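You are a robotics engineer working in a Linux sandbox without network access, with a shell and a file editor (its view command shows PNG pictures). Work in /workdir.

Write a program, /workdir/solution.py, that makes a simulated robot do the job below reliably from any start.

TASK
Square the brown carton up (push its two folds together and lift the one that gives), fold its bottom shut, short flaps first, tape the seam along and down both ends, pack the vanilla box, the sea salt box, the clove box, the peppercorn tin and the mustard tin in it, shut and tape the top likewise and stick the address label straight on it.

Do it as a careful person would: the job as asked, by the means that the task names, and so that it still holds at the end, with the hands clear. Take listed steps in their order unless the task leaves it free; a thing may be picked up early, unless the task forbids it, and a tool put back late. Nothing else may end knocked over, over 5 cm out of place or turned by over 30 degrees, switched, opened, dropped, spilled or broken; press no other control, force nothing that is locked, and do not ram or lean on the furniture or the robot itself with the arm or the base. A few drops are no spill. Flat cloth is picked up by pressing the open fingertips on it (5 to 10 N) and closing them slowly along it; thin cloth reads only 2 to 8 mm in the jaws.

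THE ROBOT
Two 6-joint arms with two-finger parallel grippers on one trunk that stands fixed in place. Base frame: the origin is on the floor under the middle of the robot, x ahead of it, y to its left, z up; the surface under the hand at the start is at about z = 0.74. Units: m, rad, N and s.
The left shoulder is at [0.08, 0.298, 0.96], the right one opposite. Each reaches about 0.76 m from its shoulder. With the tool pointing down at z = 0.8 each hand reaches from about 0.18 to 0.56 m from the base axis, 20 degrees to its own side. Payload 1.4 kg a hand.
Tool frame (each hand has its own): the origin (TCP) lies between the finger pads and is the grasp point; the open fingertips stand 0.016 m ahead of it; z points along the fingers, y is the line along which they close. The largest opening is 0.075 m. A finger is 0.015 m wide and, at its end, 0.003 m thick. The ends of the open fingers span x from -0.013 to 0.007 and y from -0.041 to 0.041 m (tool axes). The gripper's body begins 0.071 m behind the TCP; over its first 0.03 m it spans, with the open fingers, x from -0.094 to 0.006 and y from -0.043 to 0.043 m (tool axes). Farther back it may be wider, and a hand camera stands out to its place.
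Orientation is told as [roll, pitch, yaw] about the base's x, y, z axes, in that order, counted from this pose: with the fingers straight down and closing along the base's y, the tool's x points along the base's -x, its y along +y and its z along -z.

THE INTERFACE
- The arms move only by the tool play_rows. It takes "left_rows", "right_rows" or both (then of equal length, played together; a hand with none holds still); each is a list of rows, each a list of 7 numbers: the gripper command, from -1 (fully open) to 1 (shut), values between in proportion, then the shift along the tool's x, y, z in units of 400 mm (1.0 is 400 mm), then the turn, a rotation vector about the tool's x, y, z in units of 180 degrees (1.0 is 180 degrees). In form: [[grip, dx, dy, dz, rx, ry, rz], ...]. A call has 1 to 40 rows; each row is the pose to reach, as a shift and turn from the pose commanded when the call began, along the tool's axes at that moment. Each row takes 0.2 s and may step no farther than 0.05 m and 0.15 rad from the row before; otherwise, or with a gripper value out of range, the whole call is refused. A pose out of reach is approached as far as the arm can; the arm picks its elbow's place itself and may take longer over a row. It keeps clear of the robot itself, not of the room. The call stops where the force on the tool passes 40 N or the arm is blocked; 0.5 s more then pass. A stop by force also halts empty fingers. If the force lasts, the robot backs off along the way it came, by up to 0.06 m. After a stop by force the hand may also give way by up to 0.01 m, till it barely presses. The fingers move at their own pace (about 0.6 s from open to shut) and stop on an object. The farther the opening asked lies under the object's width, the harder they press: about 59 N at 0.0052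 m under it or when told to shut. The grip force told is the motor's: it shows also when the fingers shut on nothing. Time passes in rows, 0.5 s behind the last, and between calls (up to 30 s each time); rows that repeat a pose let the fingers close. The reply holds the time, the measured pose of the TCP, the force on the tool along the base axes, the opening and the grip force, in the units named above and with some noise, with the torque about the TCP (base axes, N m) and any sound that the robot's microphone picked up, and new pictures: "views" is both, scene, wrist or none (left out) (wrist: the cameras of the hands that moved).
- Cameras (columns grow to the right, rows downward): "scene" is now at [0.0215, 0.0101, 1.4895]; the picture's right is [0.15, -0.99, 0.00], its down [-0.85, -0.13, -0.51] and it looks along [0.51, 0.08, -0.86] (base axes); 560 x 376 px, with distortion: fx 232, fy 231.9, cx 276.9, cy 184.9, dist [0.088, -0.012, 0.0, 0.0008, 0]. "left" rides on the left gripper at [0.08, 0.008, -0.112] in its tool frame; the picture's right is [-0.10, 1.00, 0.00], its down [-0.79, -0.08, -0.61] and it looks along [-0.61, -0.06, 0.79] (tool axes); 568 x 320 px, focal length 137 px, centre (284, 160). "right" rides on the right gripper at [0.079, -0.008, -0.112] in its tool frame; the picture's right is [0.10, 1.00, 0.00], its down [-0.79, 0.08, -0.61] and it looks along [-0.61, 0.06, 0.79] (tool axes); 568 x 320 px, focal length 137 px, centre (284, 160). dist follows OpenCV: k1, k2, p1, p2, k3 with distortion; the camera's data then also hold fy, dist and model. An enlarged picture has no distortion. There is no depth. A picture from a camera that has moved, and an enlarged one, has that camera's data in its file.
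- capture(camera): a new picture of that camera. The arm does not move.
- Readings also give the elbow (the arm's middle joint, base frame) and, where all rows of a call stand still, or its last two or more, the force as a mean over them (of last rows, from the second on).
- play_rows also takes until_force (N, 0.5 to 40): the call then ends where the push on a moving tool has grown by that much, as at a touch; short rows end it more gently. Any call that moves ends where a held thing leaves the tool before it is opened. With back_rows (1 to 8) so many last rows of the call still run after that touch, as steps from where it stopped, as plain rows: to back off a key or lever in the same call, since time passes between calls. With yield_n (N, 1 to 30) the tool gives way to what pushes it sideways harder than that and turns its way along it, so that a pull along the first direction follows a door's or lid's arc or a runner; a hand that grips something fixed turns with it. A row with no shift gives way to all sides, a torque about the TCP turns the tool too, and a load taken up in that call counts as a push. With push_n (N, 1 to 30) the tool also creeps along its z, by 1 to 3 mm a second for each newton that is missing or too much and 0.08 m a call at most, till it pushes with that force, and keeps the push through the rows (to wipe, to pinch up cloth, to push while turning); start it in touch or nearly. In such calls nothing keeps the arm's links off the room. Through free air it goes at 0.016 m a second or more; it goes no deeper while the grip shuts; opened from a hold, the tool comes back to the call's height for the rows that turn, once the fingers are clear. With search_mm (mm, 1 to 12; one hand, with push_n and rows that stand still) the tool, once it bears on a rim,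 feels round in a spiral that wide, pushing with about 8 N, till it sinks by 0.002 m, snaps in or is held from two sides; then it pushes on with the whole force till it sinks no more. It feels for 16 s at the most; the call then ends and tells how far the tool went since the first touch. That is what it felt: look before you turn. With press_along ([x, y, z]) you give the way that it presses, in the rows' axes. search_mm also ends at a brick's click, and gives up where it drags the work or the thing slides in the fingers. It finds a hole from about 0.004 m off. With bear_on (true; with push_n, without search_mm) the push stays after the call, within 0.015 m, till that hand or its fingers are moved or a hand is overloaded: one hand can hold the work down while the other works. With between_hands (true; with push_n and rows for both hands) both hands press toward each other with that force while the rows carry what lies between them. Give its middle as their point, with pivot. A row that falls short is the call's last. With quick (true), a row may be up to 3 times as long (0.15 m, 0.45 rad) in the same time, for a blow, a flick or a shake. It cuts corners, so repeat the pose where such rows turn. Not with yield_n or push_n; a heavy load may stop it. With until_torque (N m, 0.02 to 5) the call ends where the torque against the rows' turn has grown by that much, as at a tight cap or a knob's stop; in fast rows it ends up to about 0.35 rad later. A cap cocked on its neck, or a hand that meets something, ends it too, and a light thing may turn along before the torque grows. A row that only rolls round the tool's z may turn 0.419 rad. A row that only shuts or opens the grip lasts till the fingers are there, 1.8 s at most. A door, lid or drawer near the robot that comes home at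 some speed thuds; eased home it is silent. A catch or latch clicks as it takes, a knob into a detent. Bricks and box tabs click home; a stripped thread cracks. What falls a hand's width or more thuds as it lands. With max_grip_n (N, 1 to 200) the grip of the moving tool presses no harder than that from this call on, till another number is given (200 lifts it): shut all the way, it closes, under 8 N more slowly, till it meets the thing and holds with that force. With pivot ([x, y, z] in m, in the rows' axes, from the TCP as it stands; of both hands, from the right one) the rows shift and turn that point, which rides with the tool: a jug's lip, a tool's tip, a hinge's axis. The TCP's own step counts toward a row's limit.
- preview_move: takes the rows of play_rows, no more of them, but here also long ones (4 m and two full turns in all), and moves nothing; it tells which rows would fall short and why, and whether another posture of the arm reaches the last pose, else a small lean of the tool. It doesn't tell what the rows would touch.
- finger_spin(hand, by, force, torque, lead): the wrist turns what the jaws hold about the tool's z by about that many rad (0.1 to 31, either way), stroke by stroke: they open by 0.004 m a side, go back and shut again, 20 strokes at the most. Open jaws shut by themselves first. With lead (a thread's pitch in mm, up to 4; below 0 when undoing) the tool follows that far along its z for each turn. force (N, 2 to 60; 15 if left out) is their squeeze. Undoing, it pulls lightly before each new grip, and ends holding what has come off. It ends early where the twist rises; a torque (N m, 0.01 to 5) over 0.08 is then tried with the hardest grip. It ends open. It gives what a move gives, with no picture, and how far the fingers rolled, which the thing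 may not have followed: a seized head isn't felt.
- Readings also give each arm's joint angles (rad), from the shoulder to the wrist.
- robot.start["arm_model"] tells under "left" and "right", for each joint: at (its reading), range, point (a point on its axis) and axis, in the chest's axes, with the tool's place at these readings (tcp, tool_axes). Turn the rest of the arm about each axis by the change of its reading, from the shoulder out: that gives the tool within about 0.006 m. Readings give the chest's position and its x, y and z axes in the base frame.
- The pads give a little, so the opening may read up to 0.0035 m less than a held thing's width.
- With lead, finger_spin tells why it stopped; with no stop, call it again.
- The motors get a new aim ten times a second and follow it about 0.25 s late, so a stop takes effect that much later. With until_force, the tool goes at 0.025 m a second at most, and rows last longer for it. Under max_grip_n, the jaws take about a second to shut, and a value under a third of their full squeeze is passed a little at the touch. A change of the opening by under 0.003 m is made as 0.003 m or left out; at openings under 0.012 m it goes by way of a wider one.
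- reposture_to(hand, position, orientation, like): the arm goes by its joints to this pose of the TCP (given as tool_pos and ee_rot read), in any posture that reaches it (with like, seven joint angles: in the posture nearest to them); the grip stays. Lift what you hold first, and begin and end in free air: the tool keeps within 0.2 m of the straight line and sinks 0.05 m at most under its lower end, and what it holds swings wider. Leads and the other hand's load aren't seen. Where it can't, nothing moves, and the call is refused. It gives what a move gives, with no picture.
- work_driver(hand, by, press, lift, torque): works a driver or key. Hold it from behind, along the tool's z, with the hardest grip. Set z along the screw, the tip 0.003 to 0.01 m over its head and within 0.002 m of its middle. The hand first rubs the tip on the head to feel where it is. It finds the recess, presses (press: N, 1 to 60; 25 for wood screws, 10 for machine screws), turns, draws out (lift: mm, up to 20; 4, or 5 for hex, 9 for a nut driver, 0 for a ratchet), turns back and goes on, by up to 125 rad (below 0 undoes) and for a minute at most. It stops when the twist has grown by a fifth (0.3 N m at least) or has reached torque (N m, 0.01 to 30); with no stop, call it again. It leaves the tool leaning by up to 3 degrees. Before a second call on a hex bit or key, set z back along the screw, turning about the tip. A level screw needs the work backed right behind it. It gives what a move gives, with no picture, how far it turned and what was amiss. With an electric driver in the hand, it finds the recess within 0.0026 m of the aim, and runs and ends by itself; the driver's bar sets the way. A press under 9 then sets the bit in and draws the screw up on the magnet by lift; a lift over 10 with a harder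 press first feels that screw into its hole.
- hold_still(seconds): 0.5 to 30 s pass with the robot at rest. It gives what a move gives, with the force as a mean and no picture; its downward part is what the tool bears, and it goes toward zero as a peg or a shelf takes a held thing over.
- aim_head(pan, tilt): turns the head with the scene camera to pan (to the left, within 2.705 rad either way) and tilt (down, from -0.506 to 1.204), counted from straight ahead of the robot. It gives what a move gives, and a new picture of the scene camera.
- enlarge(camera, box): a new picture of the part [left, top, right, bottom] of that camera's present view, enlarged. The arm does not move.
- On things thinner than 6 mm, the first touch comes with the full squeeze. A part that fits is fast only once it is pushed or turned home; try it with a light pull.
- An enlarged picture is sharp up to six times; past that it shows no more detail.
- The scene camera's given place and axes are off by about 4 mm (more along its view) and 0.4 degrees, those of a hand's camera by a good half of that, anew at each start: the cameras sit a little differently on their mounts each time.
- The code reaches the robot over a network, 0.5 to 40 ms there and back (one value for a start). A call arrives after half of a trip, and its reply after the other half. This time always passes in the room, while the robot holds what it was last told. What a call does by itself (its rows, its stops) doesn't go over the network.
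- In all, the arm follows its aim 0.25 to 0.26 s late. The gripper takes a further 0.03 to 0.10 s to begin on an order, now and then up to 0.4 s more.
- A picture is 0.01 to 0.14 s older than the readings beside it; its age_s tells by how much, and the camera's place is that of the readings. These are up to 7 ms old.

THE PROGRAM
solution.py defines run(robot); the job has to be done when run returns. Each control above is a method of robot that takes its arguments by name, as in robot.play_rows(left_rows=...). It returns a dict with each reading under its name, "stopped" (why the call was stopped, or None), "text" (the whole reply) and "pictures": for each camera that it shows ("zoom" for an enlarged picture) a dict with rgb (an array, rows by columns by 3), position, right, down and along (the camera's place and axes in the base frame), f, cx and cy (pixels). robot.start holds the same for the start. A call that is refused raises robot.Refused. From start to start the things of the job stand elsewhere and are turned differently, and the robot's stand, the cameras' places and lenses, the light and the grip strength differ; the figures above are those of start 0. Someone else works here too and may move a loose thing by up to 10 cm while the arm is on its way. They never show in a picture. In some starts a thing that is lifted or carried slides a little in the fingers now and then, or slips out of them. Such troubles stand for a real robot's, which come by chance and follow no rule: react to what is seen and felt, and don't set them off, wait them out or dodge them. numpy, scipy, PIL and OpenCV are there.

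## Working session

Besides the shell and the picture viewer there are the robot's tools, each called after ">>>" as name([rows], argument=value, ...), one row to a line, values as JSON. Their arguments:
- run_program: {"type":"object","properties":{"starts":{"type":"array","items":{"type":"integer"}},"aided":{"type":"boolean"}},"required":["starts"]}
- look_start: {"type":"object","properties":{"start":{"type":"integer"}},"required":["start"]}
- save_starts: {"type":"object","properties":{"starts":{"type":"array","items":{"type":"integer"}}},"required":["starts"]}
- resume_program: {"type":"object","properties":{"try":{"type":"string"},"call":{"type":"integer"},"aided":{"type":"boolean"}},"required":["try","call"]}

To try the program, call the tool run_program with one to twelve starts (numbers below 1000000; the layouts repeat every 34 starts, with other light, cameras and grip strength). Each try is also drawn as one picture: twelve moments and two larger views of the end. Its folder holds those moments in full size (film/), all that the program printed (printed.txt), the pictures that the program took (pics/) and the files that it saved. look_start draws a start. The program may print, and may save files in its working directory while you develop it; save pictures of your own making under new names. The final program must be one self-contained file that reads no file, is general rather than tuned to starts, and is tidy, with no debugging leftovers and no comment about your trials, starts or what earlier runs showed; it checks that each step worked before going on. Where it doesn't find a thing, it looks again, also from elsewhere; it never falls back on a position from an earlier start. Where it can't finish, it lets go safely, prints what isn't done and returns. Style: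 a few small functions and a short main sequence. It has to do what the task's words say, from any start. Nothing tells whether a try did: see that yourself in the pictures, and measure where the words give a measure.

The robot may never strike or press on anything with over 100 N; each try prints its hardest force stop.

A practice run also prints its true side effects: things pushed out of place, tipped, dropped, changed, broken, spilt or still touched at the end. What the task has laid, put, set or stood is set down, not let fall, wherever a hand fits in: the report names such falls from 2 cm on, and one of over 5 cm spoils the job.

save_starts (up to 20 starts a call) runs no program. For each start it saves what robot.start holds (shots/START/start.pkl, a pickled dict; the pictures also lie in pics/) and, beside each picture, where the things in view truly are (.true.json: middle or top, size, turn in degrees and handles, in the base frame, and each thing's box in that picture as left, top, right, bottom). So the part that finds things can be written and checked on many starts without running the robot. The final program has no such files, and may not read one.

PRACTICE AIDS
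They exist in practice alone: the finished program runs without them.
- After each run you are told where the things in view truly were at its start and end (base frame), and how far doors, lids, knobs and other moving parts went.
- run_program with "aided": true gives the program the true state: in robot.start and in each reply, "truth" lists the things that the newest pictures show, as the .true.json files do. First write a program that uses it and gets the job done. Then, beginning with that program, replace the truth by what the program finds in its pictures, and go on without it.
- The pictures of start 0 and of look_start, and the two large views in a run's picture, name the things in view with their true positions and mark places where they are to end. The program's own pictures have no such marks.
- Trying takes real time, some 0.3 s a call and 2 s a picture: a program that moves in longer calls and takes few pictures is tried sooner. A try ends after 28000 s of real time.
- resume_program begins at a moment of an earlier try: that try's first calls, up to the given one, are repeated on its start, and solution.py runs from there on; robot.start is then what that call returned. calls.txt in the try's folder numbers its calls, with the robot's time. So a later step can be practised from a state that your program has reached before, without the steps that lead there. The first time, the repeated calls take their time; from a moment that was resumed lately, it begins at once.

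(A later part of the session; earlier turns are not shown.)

```bash
cd /workdir; cat src/h_carton.py; cat src/z_dev.py
```

```text
# ---------------------------------------------------------------- moving and squaring the carton

FINGERTIP = vec(0.004, 0, 0.016)
AT_FOLD = {'left': (vec(0.004, -0.003, 0.016), rx(-33) @ attitude(0, 15), SHUT), 'right': (vec(0.004, 0.0075, 0.016), rx(38) @ attitude(0, 15), 0.009)}
OFF_FOLD = vec(0.004, 0.13, 0.02)
FLAT_RIM = np.vstack([grid(np.linspace(-0.126, 0.126, 13), (-0.255, 0.105), [0]), grid((-0.126, 0.126), np.linspace(-0.255, 0.105, 19), [0])])


def fixtures(bench):
    """What has to stay where it is, as obstacles."""
    return bench.boxes(bench.carton, *bench.items)


def choose_site(bench):
    """Choose where the carton is worked on, in easy reach and clear of the feeder, the leaflet and the table's edge."""
    spots = grid(np.arange(0.39, 0.47, 0.005), np.arange(-0.02, 0.13, 0.005), [0.8])
    room = np.min([distance(spots, box) for box in fixtures(bench)[1:]], 0)
    score = np.minimum(room - 0.24, 0) + np.minimum(bench.inside(spots) - 0.11, 0) - 0.3 * np.linalg.norm(spots[:, :2] - (0.425, 0), axis=1)
    bench.site = vec(*spots[score.argmax(), :2], 0)


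def site_zone(bench):
    return upright(bench.site[0] + 0.015, bench.site[1], (0.36, 0.4, 0.1), TABLE)


def fold(angle):
    """Where the right fold is when the carton has opened by an angle, from the middle of the wall that it lies on."""
    return vec(0, -LENGTH / 2 - WIDTH * np.cos(angle * DEG), 0.002 + WIDTH * np.sin(angle * DEG))


def flat_room(bench, places):
    """The gap that the flat carton leaves to the fixtures at some places."""
    rims = (places * vec(1, 1, 0) + (TABLE + 0.005) * Z)[..., None, :] + FLAT_RIM @ np.swapaxes(rz(places[..., 2]), -1, -2)
    return np.min([distance(rims, box).min(-1) for box in fixtures(bench)[1:]], 0)


def rate_squaring(bench, places):
    """How good some places of the flat carton are for squaring it; under zero they will not do."""
    origins, frames = places * vec(1, 1, 0) + TABLE * Z, rz(places[:, 2])
    scores = [100 * flat_room(bench, places), 100 * bench.inside(origins + frames @ fold(0)) - 3, 100 * bench.inside(origins) - 7]
    for hand, path in zip(bench.hands, ([vec(0, 0.117, 0.002), OFF_FOLD], [fold(2) - 0.012 * Y, fold(45), fold(90), fold(135)])):
        hand.tip, axes, opening = AT_FOLD[hand.side]
        tips = origins[:, None] + np.array(path) @ np.swapaxes(frames, 1, 2)
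        scores.append(rate(hand, tips, (frames @ axes)[:, None], opening, fixtures(bench)[1:]) - 2.0)
    lifting = bench.right.solve(origins + frames @ vec(-0.018, -0.12, 0.118), frames @ ry(-68) @ attitude(90, 52, 180))[1]
    return np.min(scores + [10 * lifting], 0)


def slide_path(start, via, goal):
    """Places of the flat carton on the way from start by via to goal; its middle moves in straight lines."""
    middle = lambda place, sign: place + sign * apply(rz(place[..., 2]), WIDTH / 2 * Y)
    t = np.linspace(0, 1, 7)[:, None]
    a, b, c = (middle(place, -1)[..., None, :] for place in np.broadcast_arrays(start, via, goal))
    return middle(np.concatenate([a + t * (b - a), b + t[1:] * (c - b)], -2), 1)


def plan_slide(bench):
    """The way of the flat carton to a place where it can be squared, as a list of places."""
    start = bench.carton.place
    places = np.vstack([start, grid(np.arange(0.36, 0.51, 0.02), np.arange(-0.04, 0.25, 0.02), range(-30, 31, 10))])
    effort = np.linalg.norm((places - start) * vec(1, 1, 0.002), axis=1) + np.linalg.norm((places - bench.site) * vec(1, 1, 0.003), axis=1)
    goal = places[(np.minimum(rate_squaring(bench, places), 1.2) - 3 * effort + 0.3 * (places == start).all(1)).argmax()]
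    detours = grid(np.arange(-0.09, 0.1, 0.03), np.arange(-0.09, 0.1, 0.03), vec(-0.4, 0, 0.4) * (goal - start)[2])
    paths = slide_path(start, slide_path(start, start, goal)[9] + detours, goal)
    room = np.minimum(flat_room(bench, paths), np.minimum(0.012, flat_room(bench, start) + np.linspace(0, 0.04, 13)))
    support = bench.inside(paths - apply(rz(paths[..., 2]), WIDTH / 2 * Y)).min(1)
    return paths[(room.sum(1) + np.minimum(support - 0.07, 0) - 0.05 * np.linalg.norm(detours * vec(1, 1, 0.001), axis=1)).argmax()]


def squaring_zone(bench):
    """Where the flat carton and the hands will pass, as boxes."""
    path = plan_slide(bench)
    flat = lambda place, y, size: block(vec(*place[:2], TABLE) + rz(place[2]) @ (y * Y), rz(place[2]), size)
    return [flat(place, -0.075, (0.27, 0.38, 0.1)) for place in path[1:]] + [flat(path[-1], 0.06, (0.28, 0.24, 0.1)), site_zone(bench)]


def slide(bench, path):
    """Slide the flat carton along some places with a fingertip of each hand."""
    middles = path * vec(1, 1, 0) - apply(rz(path[:, 2]), WIDTH / 2 * Y) + (TABLE + 0.008) * Z
    turns, back = rz(path[:, 2] - path[:, 2].mean()), np.clip(0.43 - middles[:, 0].mean(), -0.03, 0.03)
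    routes = {}
    for hand in bench.hands:
        hand.tip = FINGERTIP
        points = [way(p, attitude(-45 * hand.sign, 30), push=-6 * Z) for p in middles + turns @ vec(back, 0.095 * hand.sign, 0)]
        routes[hand] = suited(hand, points, SHUT, bench.boxes(bench.carton)[1:] + [beyond(hand, middles[:, 1].mean())], range(-75, 76, 15), range(-24, 9, 8))
    bench.approach({hand: way(route[0]['p'] + 0.04 * Z, route[0]['R'], opening=SHUT) for hand, route in routes.items()})
    bench.move({hand: [way(route[0]['p']), dict(route[0], rows=3)] for hand, route in routes.items()}, 0.06)
    bench.track({hand: route[1:] + route[-1:] for hand, route in routes.items()}, 6.0, np.diag([1.0, 1, 0]))
    bench.move({hand: [way(hand.pose()[0], push=np.zeros(3)), way(hand.pose()[0] + 0.06 * Z)] for hand in routes}, 0.08)


def lay_out(bench):
    """Bring the flat carton to where both hands get at its folds."""
    for _ in range(8):
        carton = bench.see_carton(0.5, 0.01)
        path = plan_slide(bench)
        if np.linalg.norm((path[-1] - carton.place) * vec(1, 1, 0.002)) < 0.03 and rate_squaring(bench, carton.place[None])[0] > 0:
            return
        within = (np.abs(path - carton.place) < vec(0.15, 0.15, 36)).all(1)
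        path = path[:max(2, within.cumprod().sum())]
        slide(bench, path[np.unique(np.linspace(0, len(path) - 1, 5).round().astype(int))])
        carton.place = path[-1]
    raise Failed('the flat carton does not slide into place')


def on_table(carton, point):
    return carton.at(*point - (BOARD + WIDTH / 2) * Z)


def meet_folds(bench, start):
    """Set a fingertip behind the left fold and push the carton against it with another. Gives how far that one lies off its fold."""
    (left, right), carton = bench.hands, bench.carton
    F = carton.frame()[1]
    outside = {left: on_table(carton, vec(0.004, LENGTH / 2 + 0.008, 0.002)), right: on_table(carton, fold(start) + vec(0.004, -0.012, 0))}
    for hand in outside:
        hand.tip = AT_FOLD[hand.side][0]
    bench.approach({hand: way(outside[hand] + 0.025 * Z, F @ AT_FOLD[hand.side][1], opening=AT_FOLD[hand.side][2]) for hand in outside})
    bench.move({hand: way(outside[hand], push=-1.5 * Z * (hand is left or start < 8)) for hand in outside}, 0.05)
    raised = (right.pose()[0] - outside[right])[2] + 0.001
    carton.place = carton.place + F @ vec(0, (left.pose()[0] - outside[left]) @ F @ Y + 0.011, 0)
    end = on_table(carton, fold(start)) + raised * Z
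    bench.move({right: [way(outside[right] + raised * Z, push=np.zeros(3)), way(end), way(push=F @ (4 * Y))]}, 0.03)
    bench.move({left: way(push=F @ vec(0, -6, -2)), right: way(push=F @ (6 * Y))})
    return raised * Z + F @ Y * ((right.pose()[0] - end) @ F @ Y)


def open_tube(bench, start, force):
    """Push the folds together and lift the right one till the carton is square."""
    (left, right), carton = bench.hands, bench.carton
    offset, F = meet_folds(bench, start), carton.frame()[1]
    apart = lambda: np.linalg.norm(left.pose()[0] - right.pose()[0])
    chord = lambda angle: np.linalg.norm(fold(angle) - vec(0, LENGTH / 2, 0.002))

    def bend(angles, force):
        pushes = [F @ rx(-angle) @ vec(0, np.interp(angle, [20, 40, 60], [force, min(force, 7), 3.5]), 1.5) for angle in angles]
        bench.move({right: [way(on_table(carton, fold(angle)) + offset, push=push) for angle, push in zip(angles, pushes)],
                    left: [way(push=-push * vec(1, 1, 0) - 2 * Z) for push in pushes]}, 0.05)

    slack = apart() - chord(start)
    if start < 40:
        bend([start + 3, *np.arange(start + 3, 44, 3), 44], force)
        if abs(apart() - chord(44) - slack) > 0.013:
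            bend([30, 20, 10, 3], 3)
            raise Failed('the folds did not give')
    bend(np.arange(np.clip(start, 44, 86) + 4, 93, 4), force)


def square_up(bench, forces):
    """Open the carton and bend it well past square, so that it springs back to square."""
    (left, right), carton = bench.hands, bench.carton
    if bench.see_carton(25, 0.01 if carton.shear > 170 else 3).shear > 170:
        carton.shear = 178.0
        lay_out(bench)
    open_tube(bench, 180 - carton.shear, next(forces))
    F, carton.shear = carton.frame()[1], 88.0
    bench.move({left: [way(push=np.zeros(3)), way(on_table(carton, OFF_FOLD))]})
    bench.park(left)
    press = lambda angle, force: way(on_table(carton, fold(angle)), push=force * F @ vec(0, 0.2 - np.cos(angle * DEG), -np.sin(angle * DEG)))
    bench.move({right: [press(angle, 4) for angle in range(96, 137, 4)]})
    bench.wait(30)
    bench.move({right: [press(angle, 1) for angle in range(130, 105, -4)]})
    bench.move({right: [way(on_table(carton, fold(100) + 0.012 * Z), push=np.zeros(3)), way(on_table(carton, fold(90) + vec(0, -0.07, 0.04)))]}, 0.05)
    if abs(bench.see_carton(25).shear - 90) > 8:
        raise Failed('the carton does not stay square')


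def lifting_route(bench, hand, middles, frames):
    """Waypoints on which two fingertips go to an end wall, go along with the carton and leave it.
    Their pads grip only while the fingers stand within 40 degrees of square to the wall."""
    hand.tip, t = vec(0.005, 0, 0.016), np.clip(np.linspace(-1 / 3, 4 / 3, 11), 0, 1)
    near, up = (0.035, 0.018) if bench.carton.standing else (0.022, 0.038)
    away = np.outer([1] + [0] * 9 + [1], (0, 0.02 * hand.sign, 0.012))
    places = middles + frames @ vec(-near, 0.1085 * hand.sign, up) + away
    g = grid((15, 30, *range(40, 81, 5)), (26, 32, 38), (26, 32, 38, 48, 58)[:3 + 2 * bench.carton.braced()], (0, 8))
    axes = frames @ ry(-g[:, :1] - g[:, 3:] * (t - 0.5)) @ attitude(-90 * hand.sign, 90 - g[:, 1:2] - t ** 3 * (g[:, 2:3] - g[:, 1:2]), 180)
    score = rate(hand, np.broadcast_to(places, axes.shape[:-1]), axes, 0.05, bench.boxes(bench.carton)) - (((g - (55, 32, 32, 0)) / (50, 40, 16, 10)) ** 2).sum(1)
    return [way(p, R, push=-9 * hand.sign * frame @ Y) for p, R, frame in zip(places, axes[score.argmax()], frames)]


def lift_to_site(bench, after, angle):
    """Take the carton between both hands by its ends, turn its near side up by an angle and set it down as it is to be after."""
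    carton, t = bench.carton, np.linspace(0, 1, 7)
    (start, F), end = carton.frame(), after.frame()[0]
    frames = np.array([F] * 2 + list(rz((1 - t) * carton.place[2]) @ ry(angle * t)) + [ry(angle)] * 2)
    lowest = ((np.vstack(carton.solids()).reshape(-1, 3) - start) @ F @ frames[2:-2, 2].T).min(0)
    middles = np.array([start] * 2 + [vec(*(start + k * (end - start))[:2], TABLE + 0.02 - z) for k, z in zip(t, lowest)] + [end] * 2)
    routes = {hand: lifting_route(bench, hand, middles, frames) for hand in bench.hands}
    bench.approach({hand: dict(route[0], opening=0.05) for hand, route in routes.items()})
    bench.move({hand: [way(route[1]['p']), dict(route[1], rows=3)] for hand, route in routes.items()}, 0.05)
    if abs(np.linalg.norm(bench.left.pose()[0] - bench.right.pose()[0]) - 0.217) > 0.018:
        raise Failed('the hands did not get the carton between them')
    bench.move({hand: route[2:-2] for hand, route in routes.items()}, 0.1)
    before = carton.but(place=after.place)
    vars(carton).update(vars(after))
    bench.move({hand: [route[-2], way(push=route[-2]['push'] - Z, rows=2), way(push=np.zeros(3)), way(route[-1]['p'])] for hand, route in routes.items()}, 0.05)
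    try:
        bench.see_carton()
    except Failed:
        vars(carton).update(vars(before))
        raise


def roll_over(bench, standing):
    """Turn the carton's near side up, so that it stands if it lay and lies if it stood."""
    carton = bench.see_carton()
    if (np.abs(carton.place - bench.site) > vec(0.025, 0.035, 10)).any():
        lift_to_site(bench, carton.but(place=bench.site), 0)
    if carton.standing != standing:
        low, high = (carton.low, carton.high) if carton.standing else (np.where(carton.high > 60, 90.0, 0.0), np.zeros(4))
        lift_to_site(bench, carton.but(place=bench.site, standing=standing, low=low, high=high, shear=90.0), 90)


def spin(bench, goal, sides):
    """Turn the standing carton on the table between fingertips, at its ends or at its long sides, where the open right hand keeps it in line."""
    carton, routes = bench.carton, {}
    start, above = carton.place, 0.02 if carton.low.min() < 60 else 0.03
    for hand in bench.hands:
        hand.tip, points, lining = FINGERTIP, [], sides and hand is bench.right
        for t, gap in [(0, 0.025), *[(t, 0) for t in np.linspace(0, 1, 7)], (1, 0.025)]:
            place = start + t * (goal - start)
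            (middle, F), yaw = carton.frame(place), place[2]
            out = hand.sign * F @ (X if sides else Y)
            if hand is bench.left:
                axes = attitude(-92 if sides else 0.9 * yaw - 90, 58)
            else:
                axes = attitude(yaw, 58) if sides else attitude(80 + 0.14 * yaw, 62, 0.35 * yaw)
            points.append(way(middle + out * ((WIDTH if sides else LENGTH) / 2 + BOARD + gap) + above * Z, axes, push=-(5 + 2 * sides) * out, opening=OPEN * lining))
        routes[hand] = suited(hand, points, OPEN * lining, bench.boxes(carton), [0] if lining else range(-20, 21, 10), range(-18, 13, 6))
    bench.approach({hand: route[0] for hand, route in routes.items()})
    bench.move({hand: [way(route[1]['p']), dict(route[1], rows=3)] for hand, route in routes.items()}, 0.05)
    bench.move({hand: route[2:-1] for hand, route in routes.items()}, 0.08)
    carton.place = goal + vec(0, 0, (start - goal)[2] * (0 if sides else 0.2))
    bench.move({hand: [way(push=np.zeros(3)), way(route[-1]['p'])] for hand, route in routes.items()}, 0.05)


def steer(bench, goal):
    """Bring the standing carton to a place, and see it there."""
    for _ in range(6):
        now = bench.see_carton().place
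        if (np.abs(now - goal) < vec(0.018, 0.018, 6)).all():
            return bench.carton
        sides = now[2] > (33 if goal[2] > 45 else 50)
        yaw = max(goal[2], 38) if sides else min(1.15 * goal[2] - 0.15 * now[2], 52)
        part = np.clip((yaw - now[2]) / (goal[2] - now[2]), 0, 1) if abs(goal[2] - now[2]) > 15 else 1
        spin(bench, vec(*(now + part * (goal - now))[:2], yaw), sides)
    raise Failed('the carton does not turn into place')


# ---------------------------------------------------------------- dev only
import pickle, os, sys, json, time, glob, traceback
np.set_printoptions(precision=3, suppress=True, linewidth=250)
V = vec
SIDES = ('front', 'left', 'back', 'right')
class Spy:
    def __init__(s, robot):
        s._r = robot; s.start = robot.start; s.Refused = robot.Refused; s.n = 0; s.truth = {}; s.fresh = set(); s.t = 0; s.eat(robot.start)
    def eat(s, r):
        if r.get('truth') is not None:
            s.truth.update({t['name']: t for t in r['truth']}); s.fresh = {t['name'] for t in r['truth']}
        if 'clock' in r: s.t = r['clock']; s.last = r
    def __getattr__(s, name):
        f = getattr(s._r, name)
        def g(**kw):
            r = f(**kw); s.n += 1; s.eat(r); text = r.get('text', '')
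            open('replies.txt', 'a').write('#%d %s %s\n' % (s.n, name, text[:1800].replace('\n', ' | ')))
            if r.get('stopped'): log('STOP', r['stopped'][:150], loud=True)
            for l in text.split('\n'):
                if 'out of reach' in l: log('REACH', l[:120], loud=True)
                if l.startswith('heard'): log(l[:100], loud=('rip' not in l and 'snap' not in l))
            return r
        return g
DEV = dict(b=None, depth=0, cpu=time.process_time())
def log(*a, loud=False):
    s = DEV['b'].robot; line = '#%d %.0fs ' % (s.n, s.t) + ' '.join(str(x) for x in a)
    open('log.txt', 'a').write(' ' * DEV['depth'] + line + '\n')
    if loud: _print(line)
_print = print
def print(*a): log(*a, loud=True)
def true_carton(spy):
    g = lambda n: spy.truth.get(n) if n in spy.fresh else None
    c = lambda n: g('brown carton ' + n)
    lw = next((f(c(n)['now']) for n, f in (('left wall', float), ('right wall', float), ('back wall', lambda a: 180 - a)) if c(n)), 90.)
    low, high = ([c('%s %s flap' % (s, e))['now'] if c('%s %s flap' % (s, e)) else np.nan for s in SIDES] for e in ('bottom', 'top'))
    P = carton_panels(np.zeros(3), np.eye(3), 180 - lw, np.nan_to_num(low), np.nan_to_num(high)); A, B = [], []
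    for i, s in enumerate(SIDES):
        for k, t in enumerate((c(s + ' wall') if i else g('brown carton'), c(s + ' bottom flap'), c(s + ' top flap'))):
            if t: A.append(P[3*i + k][:3]); B.append(t['centre'])
    if len(A) < 3: return None
    A, B = np.array(A), np.array(B); R = Rotation.align_vectors(B - B.mean(0), A - A.mean(0))[0].as_matrix()
    return B.mean(0) - R @ A.mean(0), R, lw, np.array(low), np.array(high)
def tr(b):
    c = true_carton(b.robot)
    if c is None: return ''
    f = lambda a: ','.join('?' if np.isnan(x) else '%.0f' % x for x in a); k = np.abs(c[1][2]).argmax()
    return 'TRUE%s y%.1f up%s%s tilt%.0f sh%.1f bot %s top %s' % (c[0], wrap(np.degrees(np.arctan2(-c[1][0, 0], c[1][1, 0])) - 30, 180) + 30, '+-'[int(c[1][2, k] < 0)], 'xyz'[k], np.degrees(np.arccos(min(1, abs(c[1][2, k])))), 180 - c[2], f(c[3]), f(c[4]))
def true_place(b, thing):
    T = b.robot.truth
    if thing is b.carton:
        c = true_carton(b.robot)
        return None if c is None else V(*c[0][:2], np.degrees(np.arctan2(-c[1][0, 0], c[1][1, 0])))
    t = T.get({'tape gun': 'red tape gun', 'leaflet': 'none'}.get(thing.name, thing.name))
    return t and V(*t['centre'][:2], t.get('yaw', 0) + 90 * (thing is b.label))
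def err(b, thing):
    t = true_place(b, thing)
    if t is None or thing.place is None: return '%s %s' % (thing.name[:4], thing.place)
    d = thing.place - t
    return '%s(%.0f,%.0f,%.0f)' % (thing.name[:4], 1e3 * d[0], 1e3 * d[1], 0 if getattr(thing, 'round', 0) else wrap(d[2], 180))
def pack_view(v):
    d = dict(vars(v)); d['rgb'] = cv2.imencode('.png', np.clip(d['rgb'] * 200 + .5, 0, 255).astype('u1'))[1]; d['free'] = cv2.imencode('.png', d['free'].astype('u1'))[1]; return d
def unpack_view(d):
    v = object.__new__(View); vars(v).update(d); v.rgb = cv2.imdecode(d['rgb'], -1).astype('f4') / 200; v.free = cv2.imdecode(d['free'], -1).astype('f4'); return v
def freeze(b):
    things = (b.leaflet, b.gun, b.label, *b.items)
    held = {h.side: ('grip', g.thing.name, g.side, g.axes, g.place) if isinstance(g, Grip) else ('taping',) if g is TAPING else ('gun', g) for h, g in b.held.items()}
    own = {k: v for k, v in vars(b).items() if k not in ('robot', 'left', 'right', 'hands', 'carton', 'items', 'gun', 'label', 'leaflet', 'eyes', 'scene', 'packed', 'held')}
    return pickle.dumps(dict(hands=[vars(h) for h in b.hands], carton={k: v for k, v in vars(b.carton).items() if not callable(v)}, places=[t.place for t in things],
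        packed=[t.name for t in b.packed], own=own, held=held, truth=b.robot.truth, fresh=b.robot.fresh, n=b.robot.n))
def thaw(robot, folder, call, cls=None):
    s = pickle.loads([x for x in records(folder, 'states') if x[0] == call][-1][2]) if not isinstance(call, bytes) else pickle.loads(call)
    fixed = next(records(folder, 'fixed')); b = object.__new__(cls or Bench); vars(b).update(s['own'])
    b.robot = robot; robot.n, robot.truth, robot.fresh = s['n'], s['truth'], s['fresh']
    b.left, b.right = b.hands = object.__new__(Hand), object.__new__(Hand)
    for h, d in zip(b.hands, s['hands']): vars(h).update(d)
    b.carton, b.items, b.gun, b.label, b.leaflet = Carton(), items(), tape_gun(), label_on_feeder(), leaflet(); vars(b.carton).update(s['carton'])
    for t, p in zip((b.leaflet, b.gun, b.label, *b.items), s['places']): t.place = p
    by = {t.name: t for t in b.items}; b.packed = [by[n] for n in s['packed']]; b.held = {}
    for side, g in s['held'].items():
        h = getattr(b, side)
        if g[0] == 'grip': x = b.held[h] = Grip(h, by[g[1]], g[2], 0); x.axes, x.place = g[3:]
        else: b.held[h] = TAPING if g[0] == 'taping' else g[1]
    b.eyes = {k: unpack_view(v) for k, v in fixed['eyes'].items()}; b.scene = unpack_view(fixed['scene']); return b
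def keep(name, x): pickle.dump(x, open(name + '.pkl', 'ab'))
def records(folder, name):
    f = open(folder + '/' + name + '.pkl', 'rb')
    while f.peek(1): yield pickle.load(f)
def keep_fixed(b): keep('fixed', dict(eyes={k: pack_view(v) for k, v in b.eyes.items()}, scene=pack_view(b.scene)))
def brief(x): return x.name if isinstance(x, Thing) else x.side if isinstance(x, Hand) else x.thing.name + '/' + x.hand.side if isinstance(x, Grip) else str(x) if isinstance(x, (int, float, bool)) or isinstance(x, np.ndarray) and x.size == 3 else '.'
def hands_text(b): return ' '.join('%s%s e%s w%.0f' % (h.side[0].upper(), h.pose()[0], ((h.pose()[0] - h.pose(h.goal)[0]) * 1e3).round().astype(int), h.width * 1e3) for h in b.hands)
def trace(name):
    f = globals()[name]
    def g(b, *a, **k):
        keep('states', (b.robot.n, name, freeze(b))); log(name, *[brief(x) for x in a]); DEV['depth'] += 1
        try: return f(b, *a, **k)
        except Failed as e: log('FAILED', name, e); raise
        finally: log('end', name, tr(b)); DEV['depth'] -= 1
    g.__name__ = name; globals()[name] = g
TRACED = '''survey calibrate make_room shift pick lay pack slide lay_out square_up open_tube lift_to_site roll_over spin steer fold_short_flaps spread_short_flaps fold_together fold_in_turn cover_short_flaps tape_carton
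fold_long_flaps take_gun lay_gun carry_gun hold_flaps start_strip finish_strip tape_seam take_label fetch_label stick_label shut_flaps let_go prepare square_carton shut_bottom pack_goods shut_top put_gun_back label_carton'''.split()
for _n in TRACED:
    if _n in globals(): trace(_n)
STEPS[:] = [(n, globals()[f.__name__]) for n, f in STEPS]
def spy_on(cls, name, after):
    f = getattr(cls, name)
    def g(b, *a, **k):
        r = f(b, *a, **k); after(b, r, *a, **k); return r
    setattr(cls, name, g)
def _measured(r, view, c0, *a):
    b = DEV['b']; c, met = r[:2]; log('carton', c.place, 'sh%.1f' % c.shear, 'high', c.high.round(), 'met%.2f' % met, err(b, b.carton) if 0 else '', tr(b))
    keep('cartons', (b.robot.n, pack_view(view), {k: v for k, v in vars(c0).items() if not callable(v)}, a, true_carton(b.robot)))
def _view(kind): return lambda b, r, *a, **k: keep('views', (b.robot.n, kind, pack_view(r), freeze(b)))
def _fit(t, r, view, image, guess): DEV['fit'] = r
def _played(b, r, frames, *a, **k):
    open('moves.txt', 'a').write('#%d %.0fs %d rows %s %s %s\n' % (b.robot.n, b.robot.t, len(frames), hands_text(b), ' '.join('F%s' % np.round(b.robot.last[h.side + '_wrist_force']).astype(int) for h in b.hands), tr(b)))
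if 'DRY' not in globals():
    _mc = Bench.measure_carton
    def _mc2(*a):
        r = _mc(*a); _measured(r, *a); return r
    Bench.measure_carton = staticmethod(_mc2)
    spy_on(Bench, 'zoom', _view('zoom')); spy_on(Bench, 'glance', _view('glance')); spy_on(Thing, 'fit', _fit); spy_on(Bench, 'play', _played)
    spy_on(Bench, 'sight', lambda b, r, h, t: log('sight', r, err(b, t), 'met%.2f' % DEV['fit'][1]))
    spy_on(Bench, 'seek', lambda b, r, things, side: log('seek', *[err(b, t) for t in things]))
    _calibrate = calibrate
    def calibrate(b, *a):
        keep_fixed(b); _calibrate(b, *a); log('calibrated', *[err(b, t) for t in b.things(b.leaflet)], *[(h.offset / DEG).round(1) for h in b.hands], loud=LOUD > 1)
    _find_label = find_label
    def find_label(view, end, axes, spread):
        r = _find_label(view, end, axes, spread); t = DEV['b'].robot.truth.get('address label')
        log('find_label', r and ((r[0] - end) @ axes * 1e3, rotvec(axes.T @ r[1]) / DEG, r[0] + r[1][:, 0] * .047), t and (t['centre'], t.get('yaw'), t.get('tilt'))); return r
    _in_fingers = in_fingers
    def in_fingers(b, grip):
        g = _in_fingers(b, grip); t = b.robot.truth.get(grip.thing.name)
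        mid = lambda g: (lambda p, R: p + R[:, 2] * g.thing.size[2] / 2)(*g.frame(*g.hand.pose()))
        log('in_fingers', g is not grip, 'moved', (mid(g) - mid(grip)) * 1e3, 'true', t and (t['centre'] - mid(grip)) * 1e3); return g
def inspect(b):
    h, c = b.right, b.carton; h.tip = np.zeros(3)
    g = grid((-.15, -.12, -.09), (-.2, -.17), (.04, .07, .1), (45, 60, 75, 90), (35, 45))
    P = np.array([c.at(*x[:2], 0) * V(1, 1, 0) + (TABLE + c.frame()[0][2] - TABLE + x[2]) * Z for x in g]); R = attitude(g[:, 3], g[:, 4])
    s = rate(h, P[:, None], R[:, None], h.opening, b.boxes()) + g[:, 3] / 20 - 20 * g[:, 1] - 5 * g[:, 2]; k = s.argmax()
    try:
        b.travel(h, way(P[k], R[k])); v = b.glance(h); px = v.project(np.array([c.at(x, -.105, z) for x in (-.08, .08) for z in (-.055, .06)]))
        m = (np.nanmin(px, 0) + np.nanmax(px, 0)) / 2; half = V(568, 320) / 2 * np.clip(((np.nanmax(px, 0) - np.nanmin(px, 0)) / V(568, 320)).max(), 1 / 6, 1); m = np.clip(m, half, V(568, 320) - half)
        r = b.robot.enlarge(camera='right', box=np.concatenate([m - half, m + half]).round().astype(int).tolist())
        cv2.imwrite('far_%d.png' % b.robot.n, np.asarray(r['pictures']['zoom']['rgb'])[..., ::-1]); b.park()
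    except Failed as e: log('inspect', e, loud=True)
INSPECT = False
_tape_carton = tape_carton
def tape_carton(b):
    _tape_carton(b)
    if INSPECT: inspect(b)
STEPS[:] = [(n, globals()[f.__name__]) for n, f in STEPS]
LOUD, RESUME, UNTIL = 1, None, None
_run = run
def run(robot):
    spy = Spy(robot)
    try:
        if RESUME:
            folder, call, then = RESUME(robot); b = DEV['b'] = thaw(spy, glob.glob('/workdir/runs/' + folder + '*')[0], call); keep_fixed(b); then(b); return
        init = Bench.__init__
        def hook(b, r): DEV['b'] = b; b.robot = r; init(b, r)
        Bench.__init__ = hook
        if UNTIL: STEPS[:] = UNTIL(STEPS)
        _run(spy)
    except Exception:
        _print(traceback.format_exc()[-900:])
    finally:
        keep('states', (spy.n, 'end', freeze(DEV['b']))); log('END cpu %.0f' % (time.process_time() - DEV['cpu']), tr(DEV['b']), loud=True)
```

```bash
cd /workdir; cat vis.py dry.py all.sh mk.sh top.sh tape.sh mv.sh; cat ed.py
```

```text
import pickle,glob,os,sys,time
os.environ['OMP_NUM_THREADS']='1'
DRY=True
for f in sorted(glob.glob('/workdir/src/[a-l]_*.py'))+['/workdir/src/z_dev.py']: exec(compile(open(f).read(),f,'exec'))
print=_print
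from PIL import Image
class Null:
    n=0;t=0;truth={};fresh=set()
def folder(run,start): return '/workdir/runs/%03d_start%d'%(run,start)
def data():
    for d in sorted(glob.glob('/workdir/runs/050*')):
        st,log=pickle.load(open(d+'/data.pkl','rb')); yield int(d[-2:]),st,log,{t['name']:t for l in log[:-1] for t in l[1]['truth']}
def pic(l): return list(l[1]['pictures'].values())[0]
def draw(view,solids,k=1,im=None,col=(0,255,255)):
    if im is None: im=cv2.resize((np.clip(view.rgb,0,1)**.8*255).astype('u1'),None,fx=k,fy=k,interpolation=cv2.INTER_CUBIC)
    for a,b in (view.project(edges(solids))*k if len(solids) else []):
        if np.isfinite([a,b]).all(): cv2.line(im,tuple((a*16-8).astype(int).tolist()),tuple((b*16-8).astype(int).tolist()),col,1,cv2.LINE_8,4)
    return im
def sheet(ims,cols,name='/workdir/pics/a.png'):
    h,w=max(i.shape[0] for i in ims),max(i.shape[1] for i in ims); ims=[np.pad(i,((0,h-i.shape[0]),(0,w-i.shape[1]),(0,0))) for i in ims]; ims+=[0*ims[0]]*(-len(ims)%cols)
    Image.fromarray(np.vstack([np.hstack(ims[i:i+cols]) for i in range(0,len(ims),cols)])).save(name)
def rep(f,n):
    l=[l for l in open(f+'/replies.txt') if l.startswith('#%d '%n)][0]; d={}
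    for p in l.split(' | '):
        k,_,v=p.partition(': ')
        try: d[k]=eval(v)
        except Exception: pass
    return d
def log(*a,**k): pass
def keep(*a): pass
def load(run,start,n):
    b=DEV['b']=thaw(Null(),folder(run,start),n); return b
from vis import *
import vis, collections; _print=vis._print
G=vars(vis); LAY=pickle.load(open('layouts.pkl','rb')); STACK=[]; FRAMES=[]
class Dry(Bench):
    def play(b, frames, **k):
        if not frames: return
        Q={h:np.array([f[h][2] if h in f else h.goal for f in frames]) for h in b.hands}; name='/'.join(STACK[-1:]); b.robot.t+=.2*len(frames)+.5; b.robot.n+=1
        free=sys._getframe(2).f_code.co_name=='travel'; S={}
        for h in b.hands:
            op=frames[-1][h][4] if h in frames[-1] else h.opening; op=max(op,h.width if h in b.held else 0); S[h]=arm_spheres(h,Q[h],op)
            if h not in frames[0]: continue
            note=lambda k,v:b.worst.__setitem__((name,h.side[0],k),min(v,b.worst.get((name,h.side[0],k),9)))
            note('trunk',gaps(h,Q[h],op,TRUNK).min()-.002)
            mine=b.held.get(h); 
            for t in b.things(*b.packed):
                if t is b.gun and (name in('take_gun','lay_gun') and h is b.right or b.right in b.held and not isinstance(b.held[b.right],Grip)): continue
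                if isinstance(mine,Grip) and mine.thing is t or name in('pick','lay') and t is DEV.get('thing'): continue
                if t is b.carton and not free and name not in('pick','lay','take_gun','lay_gun','take_label'): continue
                note(t.name[:5]+'*'*free,gaps(h,Q[h],op,t.boxes()).min()-(.008 if free else .004))
            note('joint',np.minimum(np.array([f[h][0] for f in frames])-LOW,HIGH-np.array([f[h][0] for f in frames])).min()/10-.0006)
            note('table',gaps(h,Q[h],op,b.boxes()[:1]).min()+.004)
        (c1,r1),(c2,r2)=S.values(); k=(name,'b','arms'); b.worst[k]=min(b.worst.get(k,9),(np.linalg.norm(c1[::2,:,None]-c2[::2,None],axis=-1)-r1[:,None]-r2+.03*(np.arange(len(r2))>=len(r2)-len(b.right.load))).min()-.04)
        FRAMES.append((name,{h.side:Q[h] for h in b.hands},freeze(b)))
        for h in frames[0]:
            h.command,h.heading,h.goal,h.push,h.opening=frames[-1][h]; h.q=h.goal; h.width=h.opening
            if h.opening==0:
                if h in b.held: h.width=b.held[h].width if isinstance(b.held[h],Grip) else .021
                elif name=='pick': h.width=DEV['grip'].width
                elif name=='take_gun': h.width=.021
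        b.heard+='heard: rip snap\n'
    def settle(b,*hands): b.robot.t+=.9
    def wait(b,s): b.robot.t+=s
    def sight(b,h,t): return True
    def seek(b,*a): pass
    def glance(b,h): pass
    def alone(b,v,t): pass
    def see_carton(b,*a,**k):
        b.park()
        if STACK[-1]=='fold_long_flaps' and 'doubts' in k: b.carton.high[[0,2]]=54
        return b.carton
def watch(name):
    f=G[name]
    def g(b,*a,**k):
        STACK.append(name); t=time.time()
        if name in('pick','lay'): DEV['grip']=a[0]; DEV['thing']=a[0].thing
        if name in('shift','slide','spin'): b.count[name]+=1
        try: return f(b,*a,**k)
        finally: STACK.pop(); b.cpu[name]+=time.time()-t
    g.__name__=name; G[name]=g
def _say(*a):
    e=sys.exc_info()[1]; tb=traceback.extract_tb(e.__traceback__) if e else []
    _print('   ',*a,[('%s:%d'%(f.name,f.lineno)) for f in tb if f.name not in('g','insist')][-4:])
    if os.environ.get('ONCE'): raise SystemExit
G['print']=_say
G['keep']=lambda *a:None; G['log']=lambda *a,loud=False: loud and _print('   ',STACK,*a); G['in_fingers']=lambda b,g:g; G['survey']=lambda b:b.park(wide=True)
def _cal(b,c): pass
G['find_label']=lambda v,e,a,s:(e,a); G['label_in_scene']=lambda b,e,a,s:(e,a)
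G['calibrate']=_cal; G['taped']=lambda b:True
for n in TRACED:
    if n in G: watch(n)
STEPS[:]=[(n,G[f.__name__]) for n,f in STEPS]
def make(i):
    r=Null(); r.start=pickle.load(open('shots/%d/start.pkl'%i,'rb')); b=DEV['b']=Dry(r); d=LAY[i]; b.low,b.high,b.carton.place=d['low'],d['high'],d['carton']
    for t,p in zip((b.leaflet,b.gun,b.label,*b.items),d['places']): t.place=p
    b.worst={}; b.count=collections.Counter(); b.cpu=collections.Counter(); FRAMES.clear(); return b
def go(i,steps=None):
    b=make(i); t=time.time()
    try:
        for n,f in STEPS[:steps]: f(b)
        end='ok'
    except Failed as e: end='FAILED %s: %s'%(n,e)
    print(i,end,'t%.0f cpu%.0f'%(b.robot.t,time.time()-t),'site',b.site[:2],b.slant,b.gun_rest,*['%s%d'%x for x in b.count.items()],'|',*['%s:%s:%s%.0f'%(*k,v*1e3) for k,v in b.worst.items() if v<-.0005],flush=True); return b
if __name__=='__main__':
    for i in (sys.argv[2:] or sorted(LAY)): go(int(i),int(sys.argv[1]))
#!/bin/bash
# ./all.sh steps [layouts]
S=$1; shift; L=${@:-$(python -c "import pickle;print(*sorted(pickle.load(open('/workdir/layouts.pkl','rb'))))")}
echo $L | tr ' ' '\n' | ONCE=1 xargs -P2 -I{} sh -c "python dry.py $S {} 2>&1 | tail -3 | tr '\n' ' ' | sed 's/^ */{}: /' > /tmp/dry_{}.txt; echo >> /tmp/dry_{}.txt"
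for i in $L; do cat /tmp/dry_$i.txt; done
#!/bin/bash
# ./mk.sh            final file
# ./mk.sh dev 'code' with dev wrapper and extra code
cd /workdir/src; cat [a-l]_*.py > ../solution.py
if [ "$1" = dev ]; then cat z_dev.py >> ../solution.py; echo "$2" >> ../solution.py; fi
python -c "import ast;ast.parse(open('/workdir/solution.py').read())"
#!/bin/bash
# top.sh run start [k]: moves of the k-th fold_in_turn
n=$(grep "^ *#[0-9]* [0-9]*s fold_in_turn" runs/$1_start$2/log.txt | sed -n "${3:-1}p" | sed 's/ *#\([0-9]*\) .*/\1/'); m=$(grep "end fold_in_turn" runs/$1_start$2/log.txt | sed -n "${3:-1}p" | sed 's/ *#\([0-9]*\) .*/\1/')
./mv.sh $1 $2 $((n+4)) $m top | sed 's/ w[0-9]*//g; s/[LR]\[[^]]*\] //g; s/ [0-9]*s [0-9]* / /; s/tilt0 //'
#!/bin/bash
# tape.sh run start k
n=$(grep "^ *#[0-9]* [0-9]*s start_strip" runs/$1_start$2/log.txt | sed -n "${3:-1}p" | sed 's/ *#\([0-9]*\) .*/\1/'); m=$(grep "end finish_strip" runs/$1_start$2/log.txt | sed 's/ *#\([0-9]*\) .*/\1/' | awk -v n=$n '$1>n' | head -1)
( ./mv.sh $1 $2 $((n+8)) $m | sed 's/ w[0-9]*//g; s/L\[[^]]*\] //g; s/ [0-9]*s [0-9]* / /; s/tilt0 //; s/bot.*//'; grep "heard" runs/$1_start$2/log.txt | sed 's/^ *//' | awk -v a=$n -v b=$m '{k=substr($1,2)+0; if(k>=a&&k<=b)print $1,"~",$4,$5,$6}' ) | sort -s -k1,1 | awk '{if($2=="~"){printf "   << %s %s %s",$3,$4,$5} else printf "\n%s",$0}'; echo
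#!/bin/bash
# mv.sh run start from to
awk -v a=$3 -v b=$4 '{k=substr($1,2)+0; if(k>=a&&k<=b)print}' runs/$1_start$2/moves.txt | sed 's/up.z //; s/sh9[0-9.]* //; s/TRUE/T/; s/ rows//; s/  */ /g; s/\[ /[/g; s/ \]/]/g; s/0\././g' | if [ "$5" = top ]; then sed 's/bot [^ ]* //'; else sed 's/top [^ ]*//'; fi
def sub(p,*pairs):
    p='/workdir/src/'+p; s=open(p).read()
    for a,b in pairs:
        if isinstance(a,tuple):
            i=s.index(a[0]); j=s.index(a[1],i+1) if a[1] else len(s); s=s[:i]+b+s[j:]
        else:
            assert s.count(a)==1,(p,a,s.count(a)); s=s.replace(a,b)
    open(p,'w').write(s)
```

```bash
cd /workdir; cat src/d_things.py | sed -n 1,110p; ./tape.sh 058 87 2 | head -30; grep -n "start_strip\|take_gun" runs/058_start87/log.txt | cut -c1-80 | head -20
```

```text
# ---------------------------------------------------------------- the things on the table

FACING = range(-60, 61, 6)


class Thing:
    """A rigid thing of boxes and drums that stands on the table at a place (x, y, yaw)."""

    def __init__(self, name, parts, colour, yaws, least, around=(), print_size=0.008):
        self.name, self.parts, self.colour, self.yaws, self.least = name, parts, colour, yaws, least
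        self.around, self.print_size, self.place = list(around), print_size, None

    def frame(self, place=None):
        x, y, yaw = self.place if place is None else place
        return vec(x, y, TABLE), rz(yaw)

    def at(self, *point):
        origin, R = self.frame()
        return origin + R @ vec(*point)

    def solids(self, place=None):
        """The parts by which it is known in a picture."""
        origin, R = self.frame(place)
        return [origin + form(box) @ R.T for form, box in self.parts]

    def outline(self):
        return self.solids() + [prism(box) for box in self.boxes()[len(self.parts):]]

    def boxes(self, place=None):
        """All of it, as an obstacle."""
        origin, R = self.frame(place)
        return [block(origin + R @ box[:3], R @ box[6:].reshape(3, 3), 2 * box[3:6]) for box in [b for _, b in self.parts] + self.around]

    def image(self, view, near):
        return view.closed(self.colour(view).astype(np.float32), vec(*near[:2], TABLE), self.print_size)

    def fit(self, view, image, guess):
        """The place near a guess where its outline lies on the edges of an image, and how much of it does."""
        place, met = match(lambda place: [(view, self.solids(place))], [image], guess, vec(0.01, 0.01, 10), CLOSING_IN)
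        return place, met[0]

    def find(self, view, low, high):
        """Its likeliest place between two corners of the table, and how sure that is, from 0 to 1."""
        image, best = self.image(view, (low + high) / 2), (None, 0.0)
        for rough, _ in search(view, image, self.solids, self.yaws, low, high, 3):
            guess, score = next(search(view, image, self.solids, self.yaws, rough[:2] - 0.05, rough[:2] + 0.05))
            place, met = self.fit(view, image, guess)
            best = max(best, (place, np.sqrt(max(score, 0) * met)), key=lambda found: found[1])
            if best[1] > 0.7:
                break
        return best


def upright(x, y, size, foot=0.0):
    return block(vec(x, y, foot + size[2] / 2), np.eye(3), size)


def pale(view):
    """Brightness, for pale things, on a scale that copes with shade."""
    return np.log(view.rgb[..., 1:].min(-1) + 0.08) / 1.2 + 2


def white(view):
    """What is whiter than the hand's breadth round it, unlike a patch of glare."""
    width = int(np.clip(0.1 * view.focal[0] / (view.place[2] - 0.8), 20, 200))
    image = cv2.morphologyEx(view.rgb.min(-1) ** 1.5, cv2.MORPH_TOPHAT, np.ones((width, width), np.uint8))
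    return image / max(np.percentile(image * view.free, 99.5), 0.2)


def item(name, form, size, colour, entry, slot):
    """A thing to pack, with where it enters the carton and where it is then set down."""
    thing = Thing(name, [(form, upright(0, 0, size))], colour, range(0, 180, 10) if form is prism else [0], 0.45)
    thing.size, thing.round, thing.entry, thing.slot = np.array(size), form is drum, entry, slot
    return thing


def items():
    return [item('vanilla box', prism, (0.115, 0.032, 0.026), pale, (0.032, 0.028), (0.044, 0.034)),
            item('sea salt box', prism, (0.066, 0.046, 0.04), lambda view: view.colour(213, 25, 0.35), (-0.018, 0.045), (-0.033, 0.06)),
            item('clove box', prism, (0.06, 0.042, 0.036), lambda view: view.colour(4, 14, 0.35), (0.028, -0.06), (0.036, -0.069)),
            item('peppercorn tin', drum, (0.053, 0.053, 0.04), lambda view: view.colour(115, 45, 0.2), (-0.024, -0.045), (-0.033, -0.073)),
            item('mustard tin', drum, (0.053, 0.053, 0.04), lambda view: view.colour(53, 11, 0.42), (-0.015, -0.013), (-0.015, -0.013))]


def tape_gun():
    roll, handle = upright(0.035, 0.009, (0.108, 0.108, 0.048), 0.005), upright(-0.0937, -0.0173, (0.12, 0.022, 0.032), 0.013)
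    return Thing('tape gun', [(drum, roll), (prism, handle)], lambda view: view.colour(15, 28, 0.25), range(-180, 180, 10), 0.3,
                 [upright(0.11, -0.035, (0.088, 0.056, 0.058))])


def label_on_feeder():
    label, feeder = upright(0, 0, (0.114, 0.076, 0.0004), 0.0748), upright(0.024, 0, (0.125, 0.12, 0.075))
    return Thing('address label', [(prism, label)], white, FACING, 0.5, [feeder])


def leaflet():
    return Thing('leaflet', [(prism, block(ry(30) @ vec(0, 0, 0.1515), ry(30), (0.004, 0.423, 0.303)))], pale, FACING, 0.25, print_size=0.03)


class Carton(Thing):
    """The carton: besides its place, its shear and the angles of the flaps at its two ends.

    Its length runs along the y of its frame. It lies on a long wall, with the low flaps toward the
    robot, or stands with the high flaps up. Walls and flaps are counted far, left, near, right."""

    def __init__(self):
        super().__init__('carton', [], lambda view: view.colour(34, 14, 0.22), range(-66, 114, 6), 0.35, print_size=0.004)
        self.shear, self.low, self.high, self.standing = 178.0, np.zeros(4), np.zeros(4), False

#459 e[-4 3 -4] R[.592 -.077 .909] e[1 5 2] F[-2 2 14] F[8 2 -2] T[.472 -.007 .792] y57.4 
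#460 e[-4 3 -4] R[.596 -.084 .879] e[1 0 3] F[-1 1 14] F[1 0 -3] T[.472 -.007 .792] y57.4 
#461 e[-4 3 -4] R[.595 -.084 .877] e[0 1 1] F[-1 2 14] F[-4 -1 -6] T[.472 -.007 .792] y57.4 
#462 e[-4 3 -4] R[.582 -.072 .795] e[3 2 -4] F[-2 2 14] F[5 0 -5] T[.472 -.007 .792] y57.4 
#463 e[-3 3 -4] R[.57 -.067 .832] e[-9 7 -8] F[-4 3 18] F[8 -4 -6] T[.472 -.007 .792] y57.4    << rip, snap, rip
#464 e[-4 3 -4] R[.509 -.021 .862] e[16 -2 3] F[-1 1 13] F[4 0 2] T[.472 -.007 .792] y57.4 
#465 e[-4 3 -4] R[.494 -.015 .891] e[1 4 -5] F[0 2 14] F[0 -1 -8] T[.472 -.007 .792] y57.4    << snap  
#466 e[-4 3 -4] R[.495 -.015 .891] e[2 4 -5] F[-1 2 14] F[0 0 -6] T[.472 -.007 .792] y57.4 
#467 e[-4 3 -4] R[.593 -.08 .908] e[3 1 2] F[-2 0 15] F[0 0 -5] T[.472 -.007 .792] y57.4 
#468 e[-4 3 -4] R[.594 -.083 .875] e[0 1 -2] F[-1 1 13] F[-5 0 -5] T[.472 -.007 .792] y57.4 
#469 e[-4 3 -4] R[.596 -.083 .877] e[1 1 1] F[-1 2 14] F[-3 0 -5] T[.472 -.007 .792] y57.4 
#470 e[-4 3 -4] R[.581 -.072 .799] e[3 1 1] F[-1 2 13] F[6 1 -4] T[.472 -.007 .792] y57.4 
#471 e[-3 2 -4] R[.57 -.067 .834] e[-8 6 -7] F[-4 4 18] F[7 -4 -6] T[.472 -.007 .792] y57.4    << rip, snap, rip,
#472 e[-4 3 -4] R[.508 -.023 .863] e[15 -4 4] F[-2 2 14] F[3 0 3] T[.472 -.007 .792] y57.4 
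#473 e[-4 3 -4] R[.494 -.017 .896] e[1 2 0] F[-2 2 14] F[1 0 -4] T[.472 -.007 .792] y57.4    << snap  
#474 e[-4 3 -4] R[.494 -.016 .897] e[0 3 0] F[-2 2 15] F[0 -1 -6] T[.472 -.007 .792] y57.4 
#475 e[-4 3 -4] R[.592 -.081 .908] e[3 0 2] F[-1 3 14] F[-8 -2 -7] T[.472 -.007 .792] y57.4 
#476 e[-4 3 -4] R[.592 -.082 .88] e[-2 1 4] F[-2 2 14] F[-4 0 -5] T[.472 -.007 .792] y57.4 
#477 e[-4 2 -4] R[.595 -.084 .876] e[1 0 -1] F[-1 2 14] F[-8 -2 -5] T[.472 -.007 .792] y57.4 
#478 e[-4 2 -4] R[.581 -.073 .793] e[3 0 -6] F[-1 1 14] F[5 1 -5] T[.472 -.007 .792] y57.4 
#479 e[-3 2 -4] R[.57 -.067 .83] e[-7 6 -10] F[-3 4 18] F[11 -3 -6] T[.472 -.007 .792] y57.4    << rip, snap, rip
#480 e[-4 3 -4] R[.559 -.085 .829] e[66 -66 -29] F[-2 2 14] F[8 -4 -7] T[.472 -.007 .792] y57.4    << rip  
#481 e[1 -2 2] R[.507 -.055 .816] e[14 -36 -42] F[3 -2 0] F[7 -1 -3] T[.417 .027 .792] y51.5 
#482 e[-4 -2 6] R[.49 -.048 .814] e[-3 -29 -45] F[-4 0 2] F[7 0 -4] T[.425 .065 .792] y39.2 
#483 e[7 2 0] R[.49 -.048 .814] e[-3 -29 -45] F[-2 0 1] F[6 0 -3] T[.425 .065 .792] y39.3 
#484 e[10 4 -3] R[.49 -.048 .813] e[-3 -29 -45] F[-1 0 17] F[5 -1 -4] T[.425 .066 .792] y39.3 
#485 e[9 4 -3] R[.382 .073 .858] e[16 10 31] F[-1 -1 16] F[4 -1 0] T[.393 .103 .793] y27.1    << snap  
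#486 e[9 4 -3] R[.382 .073 .858] e[16 10 31] F[-1 0 17] F[5 -1 0] T[.393 .103 .793] y27.1 
#487 e[9 4 -3] R[.379 .07 .855] e[13 8 28] F[-1 0 16] F[6 2 3] T[.393 .103 .792] y27.0 
85:   #164 474s take_gun . 0.07
87:    #170 484s end take_gun TRUE[ 0.461 -0.004  0.866] y51.9 up-z tilt0 sh91.6
107:  #190 519s start_strip tape gun
110:   #190 519s take_gun . 0.12
112:    #196 530s end take_gun TRUE[ 0.469 -0.006  0.866] y58.7 up-z tilt0 sh92.
115:   #203 552s end start_strip TRUE[ 0.469 -0.007  0.866] y58.7 up-z tilt0 sh9
266:  #451 1143s start_strip tape gun
269:   #451 1143s take_gun . 0.12
271:    #457 1155s end take_gun TRUE[ 0.472 -0.007  0.792] y57.4 up+z tilt0 sh92
274:   #465 1178s FAILED start_strip the tape did not stick
275:   #465 1178s end start_strip TRUE[ 0.472 -0.007  0.792] y57.4 up+z tilt0 sh
279:  #466 1180s start_strip tape gun
282:   #473 1198s FAILED start_strip the tape did not stick
283:   #473 1198s end start_strip TRUE[ 0.472 -0.007  0.792] y57.4 up+z tilt0 sh
287:  #474 1199s start_strip tape gun
290:   #480 1215s end start_strip TRUE[ 0.472 -0.007  0.792] y57.4 up+z tilt0 sh
333:  #534 1328s start_strip tape gun
336:   #534 1328s take_gun . 0.12
338:    #540 1340s end take_gun TRUE[ 0.46  -0.005  0.793] y61.8 up+z tilt0 sh92
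340:   #548 1363s FAILED start_strip the tape did not stick
```

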